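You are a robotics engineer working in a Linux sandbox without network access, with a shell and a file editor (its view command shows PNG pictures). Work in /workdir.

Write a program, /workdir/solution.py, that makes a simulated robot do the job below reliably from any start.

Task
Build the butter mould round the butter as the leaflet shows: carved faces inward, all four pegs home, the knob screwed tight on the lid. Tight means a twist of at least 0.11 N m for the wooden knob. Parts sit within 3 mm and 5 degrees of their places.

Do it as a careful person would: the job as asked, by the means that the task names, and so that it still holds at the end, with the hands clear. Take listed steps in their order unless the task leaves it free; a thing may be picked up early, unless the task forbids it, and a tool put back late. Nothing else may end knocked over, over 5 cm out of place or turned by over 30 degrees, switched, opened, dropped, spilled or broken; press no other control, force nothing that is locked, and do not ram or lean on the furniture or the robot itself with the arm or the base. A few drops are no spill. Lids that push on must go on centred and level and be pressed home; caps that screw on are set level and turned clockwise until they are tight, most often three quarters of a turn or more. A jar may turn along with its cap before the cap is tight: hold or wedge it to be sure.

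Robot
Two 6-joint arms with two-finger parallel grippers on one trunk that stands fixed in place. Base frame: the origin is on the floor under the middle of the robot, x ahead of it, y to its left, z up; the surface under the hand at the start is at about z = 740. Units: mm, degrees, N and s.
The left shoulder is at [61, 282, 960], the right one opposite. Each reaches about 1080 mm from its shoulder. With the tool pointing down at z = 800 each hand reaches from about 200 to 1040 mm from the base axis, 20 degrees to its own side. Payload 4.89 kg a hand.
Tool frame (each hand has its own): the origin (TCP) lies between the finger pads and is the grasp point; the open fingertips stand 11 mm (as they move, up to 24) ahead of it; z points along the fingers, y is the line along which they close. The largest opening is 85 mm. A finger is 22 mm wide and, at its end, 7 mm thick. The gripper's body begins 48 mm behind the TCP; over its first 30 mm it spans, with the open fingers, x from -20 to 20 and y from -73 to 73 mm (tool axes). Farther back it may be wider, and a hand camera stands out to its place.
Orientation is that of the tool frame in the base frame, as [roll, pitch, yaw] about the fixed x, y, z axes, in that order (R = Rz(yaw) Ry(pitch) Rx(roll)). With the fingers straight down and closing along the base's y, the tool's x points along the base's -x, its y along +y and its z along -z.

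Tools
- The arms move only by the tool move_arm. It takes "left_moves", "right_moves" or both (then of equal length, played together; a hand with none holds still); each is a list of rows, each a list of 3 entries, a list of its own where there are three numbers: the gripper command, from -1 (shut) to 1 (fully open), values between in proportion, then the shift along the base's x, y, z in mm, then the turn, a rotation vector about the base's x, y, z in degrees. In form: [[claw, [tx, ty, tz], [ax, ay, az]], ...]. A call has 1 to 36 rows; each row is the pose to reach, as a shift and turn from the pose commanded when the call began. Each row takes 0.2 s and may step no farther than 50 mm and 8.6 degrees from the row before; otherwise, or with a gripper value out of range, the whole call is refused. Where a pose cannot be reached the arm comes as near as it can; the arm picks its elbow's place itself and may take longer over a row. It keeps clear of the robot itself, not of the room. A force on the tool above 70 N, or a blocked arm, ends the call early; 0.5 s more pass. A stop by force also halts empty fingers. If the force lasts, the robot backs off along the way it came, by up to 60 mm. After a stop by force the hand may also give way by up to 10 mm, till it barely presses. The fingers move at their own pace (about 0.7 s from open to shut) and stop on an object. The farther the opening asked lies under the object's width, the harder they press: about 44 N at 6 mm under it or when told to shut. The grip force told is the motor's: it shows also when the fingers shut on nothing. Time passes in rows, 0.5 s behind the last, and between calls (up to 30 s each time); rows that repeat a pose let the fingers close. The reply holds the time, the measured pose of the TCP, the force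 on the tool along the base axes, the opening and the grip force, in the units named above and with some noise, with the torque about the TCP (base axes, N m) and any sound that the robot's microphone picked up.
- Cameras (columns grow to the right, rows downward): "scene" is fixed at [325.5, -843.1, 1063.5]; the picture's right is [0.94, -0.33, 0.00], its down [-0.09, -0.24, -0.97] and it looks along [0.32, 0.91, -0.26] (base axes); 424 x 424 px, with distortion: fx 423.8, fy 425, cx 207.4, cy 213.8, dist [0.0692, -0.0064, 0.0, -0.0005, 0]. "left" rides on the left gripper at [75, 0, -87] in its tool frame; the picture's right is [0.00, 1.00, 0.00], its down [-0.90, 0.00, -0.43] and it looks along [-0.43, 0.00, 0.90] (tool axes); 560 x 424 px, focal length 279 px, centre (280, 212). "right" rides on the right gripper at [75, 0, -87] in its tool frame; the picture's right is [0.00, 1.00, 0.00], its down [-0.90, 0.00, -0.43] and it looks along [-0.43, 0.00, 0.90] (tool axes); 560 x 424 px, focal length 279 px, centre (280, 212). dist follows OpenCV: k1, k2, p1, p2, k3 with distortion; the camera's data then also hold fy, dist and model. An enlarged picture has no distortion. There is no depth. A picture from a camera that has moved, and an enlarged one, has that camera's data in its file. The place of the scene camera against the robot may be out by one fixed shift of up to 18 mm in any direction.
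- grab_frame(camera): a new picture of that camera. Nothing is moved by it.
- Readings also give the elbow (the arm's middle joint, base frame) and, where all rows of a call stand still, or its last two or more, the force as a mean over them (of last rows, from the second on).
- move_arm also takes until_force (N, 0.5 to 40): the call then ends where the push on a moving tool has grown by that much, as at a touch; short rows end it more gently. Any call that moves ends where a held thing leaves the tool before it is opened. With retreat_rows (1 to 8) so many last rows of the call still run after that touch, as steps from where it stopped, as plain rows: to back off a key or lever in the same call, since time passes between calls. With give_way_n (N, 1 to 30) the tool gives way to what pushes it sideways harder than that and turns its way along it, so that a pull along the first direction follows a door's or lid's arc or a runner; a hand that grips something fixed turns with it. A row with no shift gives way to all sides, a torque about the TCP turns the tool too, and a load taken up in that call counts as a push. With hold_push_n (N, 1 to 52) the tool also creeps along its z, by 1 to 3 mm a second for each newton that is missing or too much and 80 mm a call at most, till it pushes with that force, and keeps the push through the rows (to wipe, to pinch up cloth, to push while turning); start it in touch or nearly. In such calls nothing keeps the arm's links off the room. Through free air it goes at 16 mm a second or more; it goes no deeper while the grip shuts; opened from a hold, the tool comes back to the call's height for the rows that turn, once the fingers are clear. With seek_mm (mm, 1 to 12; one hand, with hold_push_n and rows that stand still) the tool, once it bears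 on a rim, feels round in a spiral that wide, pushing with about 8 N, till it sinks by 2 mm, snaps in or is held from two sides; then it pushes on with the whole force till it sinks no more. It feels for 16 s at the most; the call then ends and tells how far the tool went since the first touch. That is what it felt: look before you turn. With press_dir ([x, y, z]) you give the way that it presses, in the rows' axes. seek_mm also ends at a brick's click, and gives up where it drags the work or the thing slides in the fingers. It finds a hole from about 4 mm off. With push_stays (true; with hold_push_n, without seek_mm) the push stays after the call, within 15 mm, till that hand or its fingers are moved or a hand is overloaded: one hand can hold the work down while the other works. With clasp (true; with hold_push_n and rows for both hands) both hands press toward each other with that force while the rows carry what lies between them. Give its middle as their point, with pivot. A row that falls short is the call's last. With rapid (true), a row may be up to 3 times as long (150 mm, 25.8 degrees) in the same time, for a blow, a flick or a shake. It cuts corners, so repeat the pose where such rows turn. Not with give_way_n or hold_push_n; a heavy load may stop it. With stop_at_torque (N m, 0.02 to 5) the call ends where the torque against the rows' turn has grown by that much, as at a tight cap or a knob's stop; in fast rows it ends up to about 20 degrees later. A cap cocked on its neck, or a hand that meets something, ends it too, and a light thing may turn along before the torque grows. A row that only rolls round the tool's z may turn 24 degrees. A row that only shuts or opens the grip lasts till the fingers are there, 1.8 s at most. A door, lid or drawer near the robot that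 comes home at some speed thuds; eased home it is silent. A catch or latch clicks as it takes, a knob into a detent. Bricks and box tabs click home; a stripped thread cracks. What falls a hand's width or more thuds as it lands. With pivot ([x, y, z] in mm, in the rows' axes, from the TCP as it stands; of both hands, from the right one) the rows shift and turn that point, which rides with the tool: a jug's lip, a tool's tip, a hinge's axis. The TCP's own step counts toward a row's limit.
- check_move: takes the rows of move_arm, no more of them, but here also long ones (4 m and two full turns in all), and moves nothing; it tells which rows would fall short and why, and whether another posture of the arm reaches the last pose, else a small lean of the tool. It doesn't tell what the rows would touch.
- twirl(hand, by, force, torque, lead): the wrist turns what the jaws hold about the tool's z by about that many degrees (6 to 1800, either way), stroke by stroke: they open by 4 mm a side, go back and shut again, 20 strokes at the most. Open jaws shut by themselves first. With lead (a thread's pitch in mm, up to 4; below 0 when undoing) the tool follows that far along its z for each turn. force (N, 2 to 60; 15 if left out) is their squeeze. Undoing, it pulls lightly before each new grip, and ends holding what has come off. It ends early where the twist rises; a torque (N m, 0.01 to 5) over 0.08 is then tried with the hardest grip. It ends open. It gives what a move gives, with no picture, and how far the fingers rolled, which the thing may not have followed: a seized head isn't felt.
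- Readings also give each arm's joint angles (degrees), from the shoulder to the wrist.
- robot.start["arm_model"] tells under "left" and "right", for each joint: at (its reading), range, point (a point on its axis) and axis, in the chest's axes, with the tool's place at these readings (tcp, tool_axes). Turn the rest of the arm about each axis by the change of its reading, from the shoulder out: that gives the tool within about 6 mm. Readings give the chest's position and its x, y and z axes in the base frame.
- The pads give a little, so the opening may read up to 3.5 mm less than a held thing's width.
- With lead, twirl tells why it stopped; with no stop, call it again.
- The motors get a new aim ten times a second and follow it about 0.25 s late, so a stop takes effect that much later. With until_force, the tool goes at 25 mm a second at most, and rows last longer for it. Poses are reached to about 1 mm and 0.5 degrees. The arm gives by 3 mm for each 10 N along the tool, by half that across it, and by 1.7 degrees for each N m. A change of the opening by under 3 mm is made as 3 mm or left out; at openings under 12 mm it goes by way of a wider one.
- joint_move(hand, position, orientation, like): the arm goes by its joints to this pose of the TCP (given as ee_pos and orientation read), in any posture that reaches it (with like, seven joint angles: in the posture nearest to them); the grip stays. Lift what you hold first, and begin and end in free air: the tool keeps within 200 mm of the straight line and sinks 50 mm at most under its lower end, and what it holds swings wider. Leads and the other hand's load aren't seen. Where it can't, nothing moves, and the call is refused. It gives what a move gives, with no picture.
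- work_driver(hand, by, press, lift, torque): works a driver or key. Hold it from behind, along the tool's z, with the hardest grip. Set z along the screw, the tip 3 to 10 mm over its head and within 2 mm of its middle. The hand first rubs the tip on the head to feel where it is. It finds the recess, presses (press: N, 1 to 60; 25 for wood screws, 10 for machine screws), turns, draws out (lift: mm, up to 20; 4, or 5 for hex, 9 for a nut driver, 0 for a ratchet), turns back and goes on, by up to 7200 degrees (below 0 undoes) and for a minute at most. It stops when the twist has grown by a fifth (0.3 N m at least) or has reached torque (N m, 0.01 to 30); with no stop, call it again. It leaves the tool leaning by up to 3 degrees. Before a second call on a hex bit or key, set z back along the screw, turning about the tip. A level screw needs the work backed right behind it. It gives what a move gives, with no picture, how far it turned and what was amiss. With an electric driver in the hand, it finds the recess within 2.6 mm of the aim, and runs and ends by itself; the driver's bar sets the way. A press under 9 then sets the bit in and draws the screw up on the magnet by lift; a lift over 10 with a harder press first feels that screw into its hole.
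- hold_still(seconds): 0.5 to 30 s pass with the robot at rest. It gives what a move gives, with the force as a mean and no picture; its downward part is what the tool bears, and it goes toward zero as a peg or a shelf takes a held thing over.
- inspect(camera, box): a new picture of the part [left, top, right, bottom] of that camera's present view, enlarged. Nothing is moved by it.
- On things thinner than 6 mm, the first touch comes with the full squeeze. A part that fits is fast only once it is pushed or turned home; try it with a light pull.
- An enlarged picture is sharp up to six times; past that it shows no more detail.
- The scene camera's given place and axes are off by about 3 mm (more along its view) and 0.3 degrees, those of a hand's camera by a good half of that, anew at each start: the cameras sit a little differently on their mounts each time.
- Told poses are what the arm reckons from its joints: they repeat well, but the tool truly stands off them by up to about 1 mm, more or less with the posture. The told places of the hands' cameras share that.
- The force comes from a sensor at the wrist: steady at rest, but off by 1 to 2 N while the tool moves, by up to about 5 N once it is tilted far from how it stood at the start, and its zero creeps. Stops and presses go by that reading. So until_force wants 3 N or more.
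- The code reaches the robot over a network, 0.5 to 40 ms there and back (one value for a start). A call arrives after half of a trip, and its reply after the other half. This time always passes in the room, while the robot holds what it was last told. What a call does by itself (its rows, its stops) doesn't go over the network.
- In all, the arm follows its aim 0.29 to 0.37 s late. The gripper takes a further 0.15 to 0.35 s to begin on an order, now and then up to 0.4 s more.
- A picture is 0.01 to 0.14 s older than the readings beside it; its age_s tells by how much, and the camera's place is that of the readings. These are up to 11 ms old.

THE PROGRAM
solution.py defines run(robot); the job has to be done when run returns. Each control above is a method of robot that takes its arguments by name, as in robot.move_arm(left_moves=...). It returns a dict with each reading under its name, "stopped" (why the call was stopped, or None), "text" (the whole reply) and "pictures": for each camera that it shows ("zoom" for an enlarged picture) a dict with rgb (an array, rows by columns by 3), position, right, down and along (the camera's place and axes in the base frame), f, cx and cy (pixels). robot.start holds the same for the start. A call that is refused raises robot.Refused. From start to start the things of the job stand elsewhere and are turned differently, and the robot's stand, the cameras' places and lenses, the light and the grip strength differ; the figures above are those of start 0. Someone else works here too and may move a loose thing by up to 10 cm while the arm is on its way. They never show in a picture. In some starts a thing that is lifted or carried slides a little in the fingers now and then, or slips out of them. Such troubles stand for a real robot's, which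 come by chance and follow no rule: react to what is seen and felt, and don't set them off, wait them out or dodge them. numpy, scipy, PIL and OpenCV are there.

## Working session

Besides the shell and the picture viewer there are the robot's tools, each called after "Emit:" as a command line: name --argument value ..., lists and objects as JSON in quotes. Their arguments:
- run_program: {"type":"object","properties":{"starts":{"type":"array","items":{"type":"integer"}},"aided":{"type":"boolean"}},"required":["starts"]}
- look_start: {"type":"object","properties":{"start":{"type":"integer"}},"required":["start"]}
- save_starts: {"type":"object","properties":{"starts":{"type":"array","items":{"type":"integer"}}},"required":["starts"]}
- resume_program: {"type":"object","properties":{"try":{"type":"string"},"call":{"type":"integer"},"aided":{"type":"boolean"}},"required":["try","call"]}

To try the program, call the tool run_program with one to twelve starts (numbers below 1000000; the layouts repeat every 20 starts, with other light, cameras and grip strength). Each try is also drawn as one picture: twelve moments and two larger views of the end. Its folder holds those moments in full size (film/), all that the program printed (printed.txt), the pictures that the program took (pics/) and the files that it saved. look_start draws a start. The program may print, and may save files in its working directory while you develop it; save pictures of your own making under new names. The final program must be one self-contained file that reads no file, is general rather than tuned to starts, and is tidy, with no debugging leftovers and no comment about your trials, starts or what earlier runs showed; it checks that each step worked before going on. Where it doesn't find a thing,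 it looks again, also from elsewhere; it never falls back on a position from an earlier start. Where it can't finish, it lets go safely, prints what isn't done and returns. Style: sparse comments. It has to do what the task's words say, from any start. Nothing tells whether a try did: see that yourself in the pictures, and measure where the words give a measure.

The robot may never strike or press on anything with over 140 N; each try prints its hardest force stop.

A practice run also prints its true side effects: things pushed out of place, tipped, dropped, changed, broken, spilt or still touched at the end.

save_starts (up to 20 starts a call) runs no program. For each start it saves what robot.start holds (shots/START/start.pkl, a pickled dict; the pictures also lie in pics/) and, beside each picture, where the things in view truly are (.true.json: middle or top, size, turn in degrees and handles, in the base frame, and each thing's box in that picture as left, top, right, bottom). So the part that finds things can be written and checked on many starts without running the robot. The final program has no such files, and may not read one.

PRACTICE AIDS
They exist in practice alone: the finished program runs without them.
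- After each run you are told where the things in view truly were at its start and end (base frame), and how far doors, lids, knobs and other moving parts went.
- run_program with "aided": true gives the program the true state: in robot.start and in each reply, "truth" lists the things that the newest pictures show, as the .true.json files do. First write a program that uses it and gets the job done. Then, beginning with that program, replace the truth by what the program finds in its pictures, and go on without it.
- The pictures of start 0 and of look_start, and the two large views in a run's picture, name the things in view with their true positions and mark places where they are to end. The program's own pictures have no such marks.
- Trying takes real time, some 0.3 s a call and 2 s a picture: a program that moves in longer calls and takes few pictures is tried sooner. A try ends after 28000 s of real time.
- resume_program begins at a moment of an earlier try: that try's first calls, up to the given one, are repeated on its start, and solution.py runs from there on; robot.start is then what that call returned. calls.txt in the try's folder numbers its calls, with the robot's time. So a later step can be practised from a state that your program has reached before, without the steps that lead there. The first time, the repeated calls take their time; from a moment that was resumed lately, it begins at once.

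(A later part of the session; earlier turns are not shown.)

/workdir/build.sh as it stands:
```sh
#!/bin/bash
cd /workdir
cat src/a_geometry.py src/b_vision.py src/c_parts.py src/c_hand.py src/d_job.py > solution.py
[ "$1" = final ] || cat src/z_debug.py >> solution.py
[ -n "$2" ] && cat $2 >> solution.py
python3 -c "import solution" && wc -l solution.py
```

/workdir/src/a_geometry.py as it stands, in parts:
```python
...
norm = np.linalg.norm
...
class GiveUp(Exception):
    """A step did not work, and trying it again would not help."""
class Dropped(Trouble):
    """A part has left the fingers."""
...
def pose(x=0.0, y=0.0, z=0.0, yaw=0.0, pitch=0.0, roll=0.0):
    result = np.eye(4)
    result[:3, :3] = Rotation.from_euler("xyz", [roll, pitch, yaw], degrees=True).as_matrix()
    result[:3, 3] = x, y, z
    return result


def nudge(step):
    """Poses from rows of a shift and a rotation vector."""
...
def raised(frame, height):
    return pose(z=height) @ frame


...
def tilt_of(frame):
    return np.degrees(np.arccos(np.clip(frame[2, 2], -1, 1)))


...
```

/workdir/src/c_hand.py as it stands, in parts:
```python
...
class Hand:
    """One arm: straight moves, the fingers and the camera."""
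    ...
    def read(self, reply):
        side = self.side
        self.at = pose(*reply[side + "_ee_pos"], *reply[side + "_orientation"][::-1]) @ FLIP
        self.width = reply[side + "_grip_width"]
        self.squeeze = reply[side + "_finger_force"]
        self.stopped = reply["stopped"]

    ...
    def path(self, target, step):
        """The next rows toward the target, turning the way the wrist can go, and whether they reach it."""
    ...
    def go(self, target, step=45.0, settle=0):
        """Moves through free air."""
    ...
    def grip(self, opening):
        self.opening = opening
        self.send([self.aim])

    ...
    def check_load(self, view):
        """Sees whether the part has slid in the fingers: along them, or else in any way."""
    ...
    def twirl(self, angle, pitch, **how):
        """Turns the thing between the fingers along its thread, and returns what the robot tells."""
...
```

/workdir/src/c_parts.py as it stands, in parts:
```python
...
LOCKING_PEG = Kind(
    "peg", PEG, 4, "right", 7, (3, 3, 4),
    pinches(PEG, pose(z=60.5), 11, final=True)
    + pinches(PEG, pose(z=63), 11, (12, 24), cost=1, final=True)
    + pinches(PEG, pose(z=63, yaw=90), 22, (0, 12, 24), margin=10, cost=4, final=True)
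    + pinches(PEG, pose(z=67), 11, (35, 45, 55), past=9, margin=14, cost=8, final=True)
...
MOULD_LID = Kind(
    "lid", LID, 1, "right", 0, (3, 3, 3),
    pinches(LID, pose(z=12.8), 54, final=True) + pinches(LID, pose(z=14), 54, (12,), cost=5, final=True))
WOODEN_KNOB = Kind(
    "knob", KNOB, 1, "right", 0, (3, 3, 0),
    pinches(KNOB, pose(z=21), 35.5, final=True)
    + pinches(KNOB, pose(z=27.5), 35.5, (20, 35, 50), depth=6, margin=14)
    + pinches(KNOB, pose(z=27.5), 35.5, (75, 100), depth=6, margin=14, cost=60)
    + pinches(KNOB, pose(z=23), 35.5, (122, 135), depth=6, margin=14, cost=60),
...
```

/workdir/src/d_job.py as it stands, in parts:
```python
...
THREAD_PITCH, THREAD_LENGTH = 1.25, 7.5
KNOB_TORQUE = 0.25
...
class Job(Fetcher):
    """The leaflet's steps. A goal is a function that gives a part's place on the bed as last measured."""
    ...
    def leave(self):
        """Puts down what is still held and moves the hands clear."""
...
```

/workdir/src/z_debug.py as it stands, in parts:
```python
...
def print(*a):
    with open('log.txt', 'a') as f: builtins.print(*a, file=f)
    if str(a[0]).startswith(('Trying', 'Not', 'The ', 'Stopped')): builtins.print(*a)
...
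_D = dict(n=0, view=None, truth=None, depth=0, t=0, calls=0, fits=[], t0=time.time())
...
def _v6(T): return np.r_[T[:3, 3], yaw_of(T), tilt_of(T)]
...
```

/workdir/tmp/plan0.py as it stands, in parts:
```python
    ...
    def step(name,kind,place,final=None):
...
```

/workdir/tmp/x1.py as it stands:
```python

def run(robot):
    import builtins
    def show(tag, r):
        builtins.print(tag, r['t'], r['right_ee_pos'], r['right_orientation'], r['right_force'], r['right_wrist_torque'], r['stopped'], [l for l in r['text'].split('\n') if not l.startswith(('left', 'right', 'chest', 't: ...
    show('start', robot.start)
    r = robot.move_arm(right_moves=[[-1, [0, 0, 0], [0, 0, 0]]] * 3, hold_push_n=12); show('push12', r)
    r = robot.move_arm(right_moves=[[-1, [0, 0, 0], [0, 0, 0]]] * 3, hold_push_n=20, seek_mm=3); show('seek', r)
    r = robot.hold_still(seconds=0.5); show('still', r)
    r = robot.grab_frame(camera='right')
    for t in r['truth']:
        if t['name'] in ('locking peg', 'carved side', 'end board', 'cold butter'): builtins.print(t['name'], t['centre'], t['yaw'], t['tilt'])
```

```bash
cd /workdir; cat runs/033_start12/log.txt | cut -c1-190 | sed -n 1,130p
```

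```text
  view 1 t=0 call 0 left at [ 555.8   72.5 1054.7    0.     0. ] w 85.1 ff 0.0 f 279
  view 2 t=0 call 0 right at [ 574.2 -392.  1027.     0.     0.1] w 85.1 ff 0.0 f 279
> calibrate_camera left left t=0 call 0 real 0
> find_bed left t=2 call 1 real 7
  view 3 t=4 call 3 left at [ 579.4   -0.1 1059.9    0.     0. ] w 85.1 ff 0.0 f 279
    detect SLAB 0.67/162@636,-88
    fit BED    0.78/468 d [-0.3 -1.2 -1.3  0.   0.   0.1] err [ 3.5 -2.5 -1. ] yaw 0.4 tilt 0
  view 4 t=11 call 7 left at [ 637.6  -89.6  940.5 -127.6    0.3] w 85.1 ff 0.2 f 279
    fit BED    0.84/422 d [-2.1  4.7 -2.5 -0.2  0.1  0. ] err [-1.5 -1.2 -2.3] yaw 0.4 tilt 0
  view 5 t=15 call 9 left at [637.4 -89.6 939.9 -37.7   0.1] w 85.1 ff 0.1 f 279
    fit BED    0.84/451 d [-2.3  0.6 -2.3 -0.1 -0.2  0. ] err [ 1.5 -3.9 -2. ] yaw 0.4 tilt 0
  view 6 t=18 call 11 left at [637.4 -89.6 940.   52.4   0. ] w 85.1 ff 0.1 f 279
    fit BED    0.84/409 d [ 1.7  0.9 -2.8 -0.1 -0.1  0. ] err [ 3.7 -0.6 -2.6] yaw 0.4 tilt 0
    calib [ 1.6 -0.4 -2.9] [0.07, 0.06, -0.01] [635.2 -88.  739.9  52.4   0. ] rms 0.25
> calibrate_camera left right t=18 call 11 real 64
  view 7 t=30 call 17 right at [635.6 -87.8 940.1 -37.7   0.2] w 85.1 ff 0.0 f 279
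    fit BED    0.89/451 d [-0.3  0.2 -0.3  0.1  0.1 -0.1] err [ 0.9 -1.1 -0. ] yaw 0.3 tilt 0
  view 8 t=34 call 19 right at [635.6 -87.7 940.1  52.5   0.1] w 85.1 ff 0.1 f 279
    fit BED    0.90/407 d [ 0.3  1.3 -0.4 -0.2  0.1 -0.1] err [ 0.3  0.  -0.1] yaw 0.3 tilt 0
  view 9 t=38 call 21 right at [634.8 -87.8 939.8 142.3   0.2] w 85.1 ff 0.1 f 279
    fit BED    0.88/452 d [-0.8  1.9 -0.5 -0.3 -0.2 -0.2] err [-0.9 -0.4 -0.2] yaw 0.2 tilt 0
    calib [-0.4 -0.8 -0.7] [-0.03, 0.03, 0.03] [634.  -87.8 740.   52.3   0. ] rms 0.22
> add_end right 1 t=38 call 21 real 119
  view 10 t=44 call 24 right at [ 499.8 -279.7 1080.3    0.     0.2] w 85.1 ff 0.0 f 279
    detect END 0.84/242@587,-374 0.84/249@639,-352 0.35/30@718,-47
> choose right t=44 call 24 real 136
    plan 2 right [ 587.4 -374.1  748.    22.7    0. ] direct True grip 5 w 16 lean 0 tilt 0
  view 11 t=49 call 27 right at [ 587.3 -373.8  872.8  -67.2    0.2] w 31.8 ff 0.0 f 415
    fit END    0.94/150 d [ 0.5  0.1  0.   0.   0.  -0.1] err [-0.1 -0.   0.5] yaw -0.4 tilt 0
    feel short -0.4  off [ 0.3  0.6 -0.4] F [0.2, 0.0, 0.0] call 29
    grip 0.0 -> w 15.9 ff 40.4
  view 12 t=62 call 35 right at [675.4 -33.7 864.7 -37.7   0.2] w 15.9 ff 41.2 f 279
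    fit END    0.82/108 d [-0.   0.1 -0.1  0.   0.  -0. ] err [-0.2 -0.8 -0.7] yaw 0.3 tilt 0
    fit BED    0.91/380 d [ 0.  -0.3  0.   0.   0.  -0.1] err [ 0.3 -1.   0.2] yaw 0.2 tilt 0
    feel short -0.7  off [-0.1  0.4 -0.7] F [0.4, 0.0, -0.4] call 37
    feel short 20.4 STOP off [ 0.2  0.6 20.4] F [0.2, 0.2, 0.0] call 38
    grip 27.0 -> w 26.6 ff 0.1
> review right 0 t=72 call 40 real 221
  view 13 t=77 call 44 right at [633.9 -88.1 954.7  52.    0.3] w 85.1 ff 0.1 f 279
    fit BED    0.87/381 d [-0.2  0.2  0.   0.   0.   0.1] err [-0.  -1.   0.2] yaw 0.3 tilt 0
    fit END    0.81/240 d [ 0.9  0.5 -0.   0.   0.   0.2] err [-0.2 -0.2 -0.5] yaw 0.5 tilt 0
    end +1 [68.9  0.5  0.2]
> add_end right -1 t=77 call 44 real 234
> choose right t=77 call 44 real 234
    plan 2 right [ 639.2 -352.5  748.    22.4    0. ] direct True grip 5 w 16 lean 0 tilt 0
  view 14 t=84 call 48 right at [ 639.5 -352.5  872.7  -67.3    0.1] w 32.6 ff 0.0 f 416
    fit END    0.93/150 d [ 0.2 -0.   0.   0.   0.   0.3] err [ 0.4 -0.5  0.5] yaw -0.3 tilt 0
    feel short -0.1  off [ 0.4  0.  -0.1] F [0.0, 0.4, 0.3] call 50
    grip 0.0 -> w 15.9 ff 40.8
  view 15 t=94 call 56 right at [ 592.4 -142.   865.   -37.8    0.4] w 15.9 ff 40.6 f 279
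    fit END    0.79/107 d [ 0.   0.   0.9  0.  -0.   0. ] err [ 0.2 -0.1  1.3] yaw 0.2 tilt 1
    fit BED    0.89/313 d [ 0.7 -0.2  0.   0.   0.   0.1] err [ 0.5 -0.6  0.2] yaw 0.4 tilt 0
    feel short -0.2  off [ 0.1  0.3 -0.2] F [0.8, 0.4, -0.7] call 58
    feel short 20.6 STOP off [ 0.8  0.2 20.6] F [0.1, -0.1, 0.3] call 59
    grip 27.0 -> w 26.6 ff 0.0
> review right 0 t=103 call 61 real 321
  view 16 t=109 call 65 right at [635.  -87.6 955.   52.2   0.2] w 85.1 ff 0.1 f 279
    fit BED    0.89/364 d [-0.4  0.4 -0.   0.   0.  -0.2] err [ 0.  -0.7  0.2] yaw 0.3 tilt 0
    fit END    0.84/240 d [-0.1 -0.   0.   0.   0.   0. ] err [-0.2 -0.  -0.5] yaw 0.5 tilt 0
    fit END    0.92/165 d [ 0.5 -1.3  0.   0.   0.  -0. ] err [-0.2  0.2 -0.5] yaw 0.2 tilt 0
    end +1 [68.8  0.4  0.2] end -1 [-67.5  -1.3  -0. ]
> add_butter right t=109 call 65 real 338
  view 17 t=115 call 69 left at [ 500.1  279.7 1079.4   -0.     0. ] w 85.1 ff 0.1 f 279
    detect BUTTER 0.86/98@545,156 0.22/106@679,191
> choose left t=115 call 69 real 361
    plan 3 left [545.6 156.8 744.   91.4   0. ] direct True grip 5 w 48 lean 0 tilt 0
  view 18 t=122 call 72 left at [545.5 156.9 849.1 -88.5   0.1] w 64.4 ff 0.1 f 484
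    fit BUTTER 0.97/88 d [-1.   0.1  0.   0.   0.   0.2] err [ 0.5 -0.1  0.5] yaw 0.6 tilt 0
    feel short -0.1  off [ 0.1  0.2 -0.1] F [0.0, -0.2, -0.2] call 74
    grip 45.2 -> w 47.4 ff 12.3
  view 19 t=136 call 80 left at [634.1 -87.7 896.5  52.3   0.1] w 47.4 ff 12.3 f 279
    fit BUTTER 0.36/57 d [-0.  -0.  -0.2 -0.   0.  -0. ] err [0.2 0.4 0.1] yaw 0.3 tilt 0
    fit BUTTER 0.53/79 d [ 1.6 -0.  -6.1  0.   1.5 -0. ] err [ 0.9  1.3 -5.8] yaw 0.3 tilt 0
    fit BED    0.90/116 d [ 0.6 -0.8  0.   0.   0.   0.1] err [ 1.  -0.7  0.2] yaw 0.4 tilt 0
    feel short 0.3  off [-0.1 -0.   0.3] F [-0.5, -0.3, -2.6] call 82
    feel short 13.9 STOP off [ 0.2 -0.1 13.9] F [-0.3, -0.8, -2.3] call 83
    grip 59.0 -> w 58.8 ff 0.0
> review left 0 t=148 call 85 real 490
  view 20 t=150 call 87 left at [635.1 -88.  955.3  52.3   0.1] w 84.7 ff 0.0 f 279
    fit BED    0.91/154 d [0.1 0.  0.  0.  0.  0.1] err [ 1.1 -0.6  0.2] yaw 0.4 tilt 0
    fit END    0.80/218 d [-0.   0.2  0.   0.   0.  -0.2] err [ 0.5  0.3 -0.5] yaw 0.5 tilt 0
    fit END    0.86/177 d [0.1 0.1 0.  0.  0.  0. ] err [ 1.   0.3 -0.5] yaw 0.5 tilt 0
    fit BUTTER 0.94/72 d [ 0.6 -0.8  0.   0.   0.   0.2] err [1.  0.4 0. ] yaw 0.6 tilt 0
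    end +1 [68.8  0.6  0.1] end -1 [-67.3  -1.3   0. ] butter [ 0.6 -0.8  0.2]
> add_side left 1 t=150 call 87 real 497
  view 21 t=155 call 90 left at [ 499.9  279.8 1080.2    0.1    0.1] w 84.7 ff 0.0 f 279
    detect SIDE 0.84/205@705,228 0.64/199@758,210 0.09/203@536,21
> choose left t=155 call 90 real 512
  view 22 t=160 call 93 left at [620.8 260.3 937.8 -20.    0.1] w 84.7 ff 0.1 f 580
    fit CARVED_FACE 0.66/248 d [ 0.1 -0.  -0.3  0.   0.  -0.1] 
    plan 4 left [ 705.4  228.9  748.  -110.2    0. ] direct True grip 5 w 16 lean 0 tilt 0
  view 23 t=165 call 97 left at [700.2 215.3 873.2  69.7   0.3] w 31.8 ff 0.0 f 279
    fit SIDE   0.95/63 d [-0.4 -0.6  0.   0.   0.  -0.1] err [ 1.  -0.7  0.5] yaw 0.7 tilt 0
    feel short 0.1  off [ 0.  -0.   0.1] F [-0.2, -0.6, 0.5] call 99
    grip 0.0 -> w 15.9 ff 40.5
  view 24 t=180 call 106 left at [ 578.   -24.5  913.3 -127.4    0.1] w 15.9 ff 40.4 f 279
    fit SIDE   0.56/40 d [ 0.   0.  -6.6 -0.   0.   0. ] err [-0.   0.6 -6.2] yaw -0.4 tilt 1
    fit SIDE   0.59/44 d [-0.1  0.  -8.4 -0.   2.  -0. ] err [ 0.8  1.6 -8.5] yaw -0.4 tilt 1
    fit BED    0.86/99 d [ 0.3 -0.2  0.   0.   0.  -0. ] err [ 1.4 -0.4  0.2] yaw 0.4 tilt 0
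    fit END    0.77/220 d [-0.9 -0.7  0.   0.   0.   0. ] err [ 0.8 -0.7 -0.5] yaw 0.5 tilt 0
    fit END    0.82/104 d [-0.5 -0.3  0.   0.   0.  -0.1] err [ 1.2 -0.2 -0.5] yaw 0.4 tilt 0
    feel short 0.2  off [ 0.4 -0.4  0.2] F [-0.5, -0.1, -1.5] call 108
    feel short 8.3 STOP off [ 0.9 -0.2  8.3] F [-0.8, -0.2, 0.1] call 109
    grip 27.0 -> w 27.8 ff 0.0
> review left 0 t=193 call 111 real 655
  view 25 t=202 call 116 left at [635.5 -87.  954.4  52.2   0.2] w 85.1 ff 0.1 f 279
    fit BED    0.92/108 d [-0.5 -0.   0.   0.   0.  -0.1] err [ 1.1 -0.9  0.2] yaw 0.3 tilt 0
    fit END    0.80/217 d [0.6 0.7 0.  0.  0.  0.3] err [ 0.5 -0.3 -0.5] yaw 0.7 tilt 0
    fit END    0.88/177 d [0.5 0.3 0.  0.  0.  0.1] err [ 0.9  0.1 -0.5] yaw 0.4 tilt 0
    fit BUTTER 0.93/71 d [-0.3  0.1  0.   0.   0.  -0. ] err [ 0.8 -0.   0. ] yaw 0.5 tilt 0
    fit SIDE   0.89/126 d [ 0.6 -1.8  0.   0.   0.   0.5] err [ 0.2 -0.8 -0.5] yaw -0.1 tilt 0
    end +1 [68.5  0.6  0.4] end -1 [-67.3  -1.2   0. ] butter [ 0.3 -0.7  0.2] side +1 [ 0.6 81.2  0.5]
> thread_side left 1 t=202 call 116 real 674
    feel short -0.2  off [ 0.1  0.3 -0.2] F [-0.4, 0.2, 0.4] call 121
    grip 0.0 -> w 15.9 ff 40.7
    feel short 0.2  off [ 0.3 -0.1 -0. ] F [-0.1, 0.2, 0.3] call 123
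    feel short 0.1  off [ 0.1  0.3 -0.3] F [-1.4, 0.2, -0.1] call 124
    grip 27.0 -> w 27.8 ff 0.0
> review left t=216 call 126 real 709
  view 26 t=220 call 130 left at [634.9 -87.8 954.6  52.3   0.1] w 84.7 ff 0.0 f 279
    fit BED    0.92/149 d [0. 0. 0. 0. 0. 0.] err [ 1.1 -0.8  0.2] yaw 0.4 tilt 0
    fit END    0.80/168 d [-0.1  0.2  0.   0.   0.  -0.2] err [ 0.3 -0.1 -0.5] yaw 0.5 tilt 0
    fit END    0.89/145 d [-0.2  0.1  0.   0.   0.  -0.2] err [ 0.8  0.  -0.5] yaw 0.2 tilt 0
    fit BUTTER 0.95/71 d [-0.2  0.1  0.   0.   0.  -0.1] err [ 0.6 -0.1  0. ] yaw 0.5 tilt 0
    fit SIDE   0.62/122 d [ 0.3  0.1  0.   0.  -0.  -0.2] err [ 0.2 -0.  -0.8] yaw 0.0 tilt 0
    end +1 [68.5  0.8  0.1] end -1 [-67.5  -1.1  -0.1] butter [ 0.1 -0.6  0.1] side +1 [ 1.  58.8 -0.4]
> push_side left 1 t=220 call 130 real 720
    feel short -0.1  off [ 0.4  0.3 -0.1] F [0.6, -0.4, 0.4] call 134
    feel short 3.5 STOP off [0.4 0.1 3.5] F [-0.6, -0.3, 0.1] call 135
    feel short 0.3  off [-0.3  0.1 -0.6] F [-0.9, 0.5, 1.1] call 137
```

```bash
cd /workdir; cat > tmp/mkx.py <<'EOF'
import pickle, sys
def make(plans, out='/workdir/tmp/x1.py', limit=5000):
    table = {}
    for s, p in plans.items():
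        st = pickle.load(open(f'/workdir/shots/{s}/start.pkl', 'rb'))
        table[s] = ([float(v) for v in st['left_ee_pos']] + [float(v) for v in st['right_ee_pos']], p)
    open(out, 'w').write('\n_TABLE = %r\n_LIMIT = %d\n' % (table, limit) + open('/workdir/tmp/x_body.py').read())
EOF
cat > tmp/x_body.py <<'EOF'
_X = {}
_rise = Hand.rise
def rise(self, *a):
    load = self.load
    if load and _X['plan'].get(load.kind.name, 0) > 0 and sys._getframe(1).f_code.co_name == 'close_in' and (
            _X['plan'].get('again') or not _X['job'].trails[load.kind].room or load.kind.count > 1 and tilt_of(load.source) < 3):
        _X['plan'][load.kind.name] -= 1
        rng = _X['rng']; s = _X['plan'].get('s', 1)
        off = np.r_[rng.uniform(-12, 12) * s, rng.uniform(-25, 25) * s, 0, rng.uniform(-20, 20) * s, rng.uniform(-20, 20) * s, 0]
        self.go(raised(self.aim, rng.uniform(10, 55)) @ nudge(off))
        self.load = None; at = self.at @ load.seat
        self.grip(min(85, load.grip.width + 25)); self.grip(0)
        print('    INJECTED DROP', load.kind.name, _v6(at), 'call', _D['calls'])
        raise Dropped(load.kind, at)
    _rise(self, *a)
Hand.rise = rise
_tighten = Job.tighten
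def tighten(self, angle):
    if _X['plan'].get('undo'):
        _X['plan']['undo'] = 0
        self.hand.twirl(200, THREAD_PITCH, force=15, torque=KNOB_TORQUE); return True
    if _X['plan'].get('twirl'): return _tighten(self, angle)
    self.hand.twirl(100, THREAD_PITCH, force=15, torque=KNOB_TORQUE)
    raise GiveUp('experiment ends at twirl')
Job.tighten = tighten
_attempt = Job.attempt
def attempt(self, step, *a):
    name = [n for n in dir(Job) if getattr(getattr(self, n, None), '__func__', None) is step.__func__][0]
    if name == _X['plan'].get('until'):
        for kn in _X['plan'].get('then', ()):
            kind = dict(knob=WOODEN_KNOB, lid=MOULD_LID, peg=LOCKING_PEG)[kn]
            print('> then', kn)
            _attempt(self, self.fetch, kind, lambda: pose(z=117))
            self.hand.check_load(self.hand.look())
            self.leave(); self.trails[kind].room = None
        raise GiveUp('experiment ends')
    return _attempt(self, step, *a)
Job.attempt = attempt
_look = Hand.look
def look(self, *a):
    if time.time() - _D['t0'] > _LIMIT and not _X.get('over'):
        _X['over'] = 1; raise GiveUp('experiment out of time')
    return _look(self, *a)
Hand.look = look
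_init = Job.__init__
def init(self, robot):
    _init(self, robot); _X['job'] = self
    here = np.r_[robot.start['left_ee_pos'], robot.start['right_ee_pos']]
    s = min(_TABLE, key=lambda s: norm(here - _TABLE[s][0]))
    _X['plan'] = dict(_TABLE[s][1]); _X['rng'] = np.random.default_rng(s + _X['plan'].get('seed', 0))
    print('> experiment', s, str(_X['plan']))
Job.__init__ = init
EOF
python3 - <<'EOF'
import sys; sys.path.insert(0,'/workdir/tmp')
from mkx import make
S='carved side';E='end board'
make({18:{S:2,'until':'add_peg'},19:{S:2,'until':'add_peg','s':0.3},20:{S:2,'until':'add_peg'},21:{S:2,'until':'add_peg','s':0.6},
 22:{'peg':3,'lid':1,'knob':1},23:{'peg':3,'lid':1,'knob':1,'s':0.3},24:{'peg':4,'knob':1},25:{'peg':2,'undo':1,'s':0.6},
 26:{E:2,'butter':1,'until':'add_side','knob':1,'then':['knob']},27:{E:2,'butter':1,'until':'add_side','s':0.3,'lid':1,'then':['lid']},
 28:{E:2,'butter':1,'until':'add_side','s':0.6},29:{'knob':3,'lid':2,'until':'add_end','then':['knob','lid','knob','lid','knob']}}, limit=5000)
EOF
head -c 1500 tmp/x1.py; ./build.sh debug tmp/x1.py
```

```text
_TABLE = {18: ([623.4, 236.1, 1039.6, 542.7, -241.2, 1041.8], {'carved side': 2, 'until': 'add_peg'}), 19: ([653.9, 189.4, 1001.7, 646.6, -372.7, 987.2], {'carved side': 2, 'until': 'add_peg', 's': 0.3}), 20: ([633.7, 309.2, 1029.3, 581.6, -312.1, 1010.8], {'carved side': 2, 'until': 'add_peg'}), 21: ([537.6, 159.7, 1070.8, 589.2, -261.8, 1039.4], {'carved side': 2, 'until': 'add_peg', 's': 0.6}), 22: ([535.0, 165.8, 1033.5, 714.8, -377.0, 992.5], {'peg': 3, 'lid': 1, 'knob': 1}), 23: ([684.2, 243.3, 1013.5, 487.0, -277.2, 1093.7], {'peg': 3, 'lid': 1, 'knob': 1, 's': 0.3}), 24: ([659.8, 261.9, 1016.8, 547.5, -324.9, 1030.2], {'peg': 4, 'knob': 1}), 25: ([591.6, 270.1, 1014.6, 548.5,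 -116.4, 1040.9], {'peg': 2, 'undo': 1, 's': 0.6}), 26: ([543.9, 135.4, 1046.9, 556.0, -224.5, 1070.2], {'end board': 2, 'butter': 1, 'until': 'add_side', 'knob': 1, 'then': ['knob']}), 27: ([618.2, 104.8, 1003.9, 597.0, -310.2, 993.4], {'end board': 2, 'butter': 1, 'until': 'add_side', 's': 0.3, 'lid': 1, 'then': ['lid']}), 28: ([536.1, 164.5, 1077.8, 578.1, -335.1, 1004.7], {'end board': 2, 'butter': 1, 'until': 'add_side', 's': 0.6}), 29: ([530.8, 181.1, 1011.3, 500.0, -253.7, 1087.6], {'knob': 3, 'lid': 2, 'until': 'add_end', 'then': ['knob', 'lid', 'knob', 'lid', 'knob']})}
_LIMIT = 5000
_X = {}
_rise = Hand.rise
def rise(self, *a):
    load = self.load
    if load and _X['plan'].get(load.kind.name, 0) > 0 and sys._getframe(1).f_code.co_name == 'close_in' and (
            _X['plan'].get('ag1863 solution.py
```

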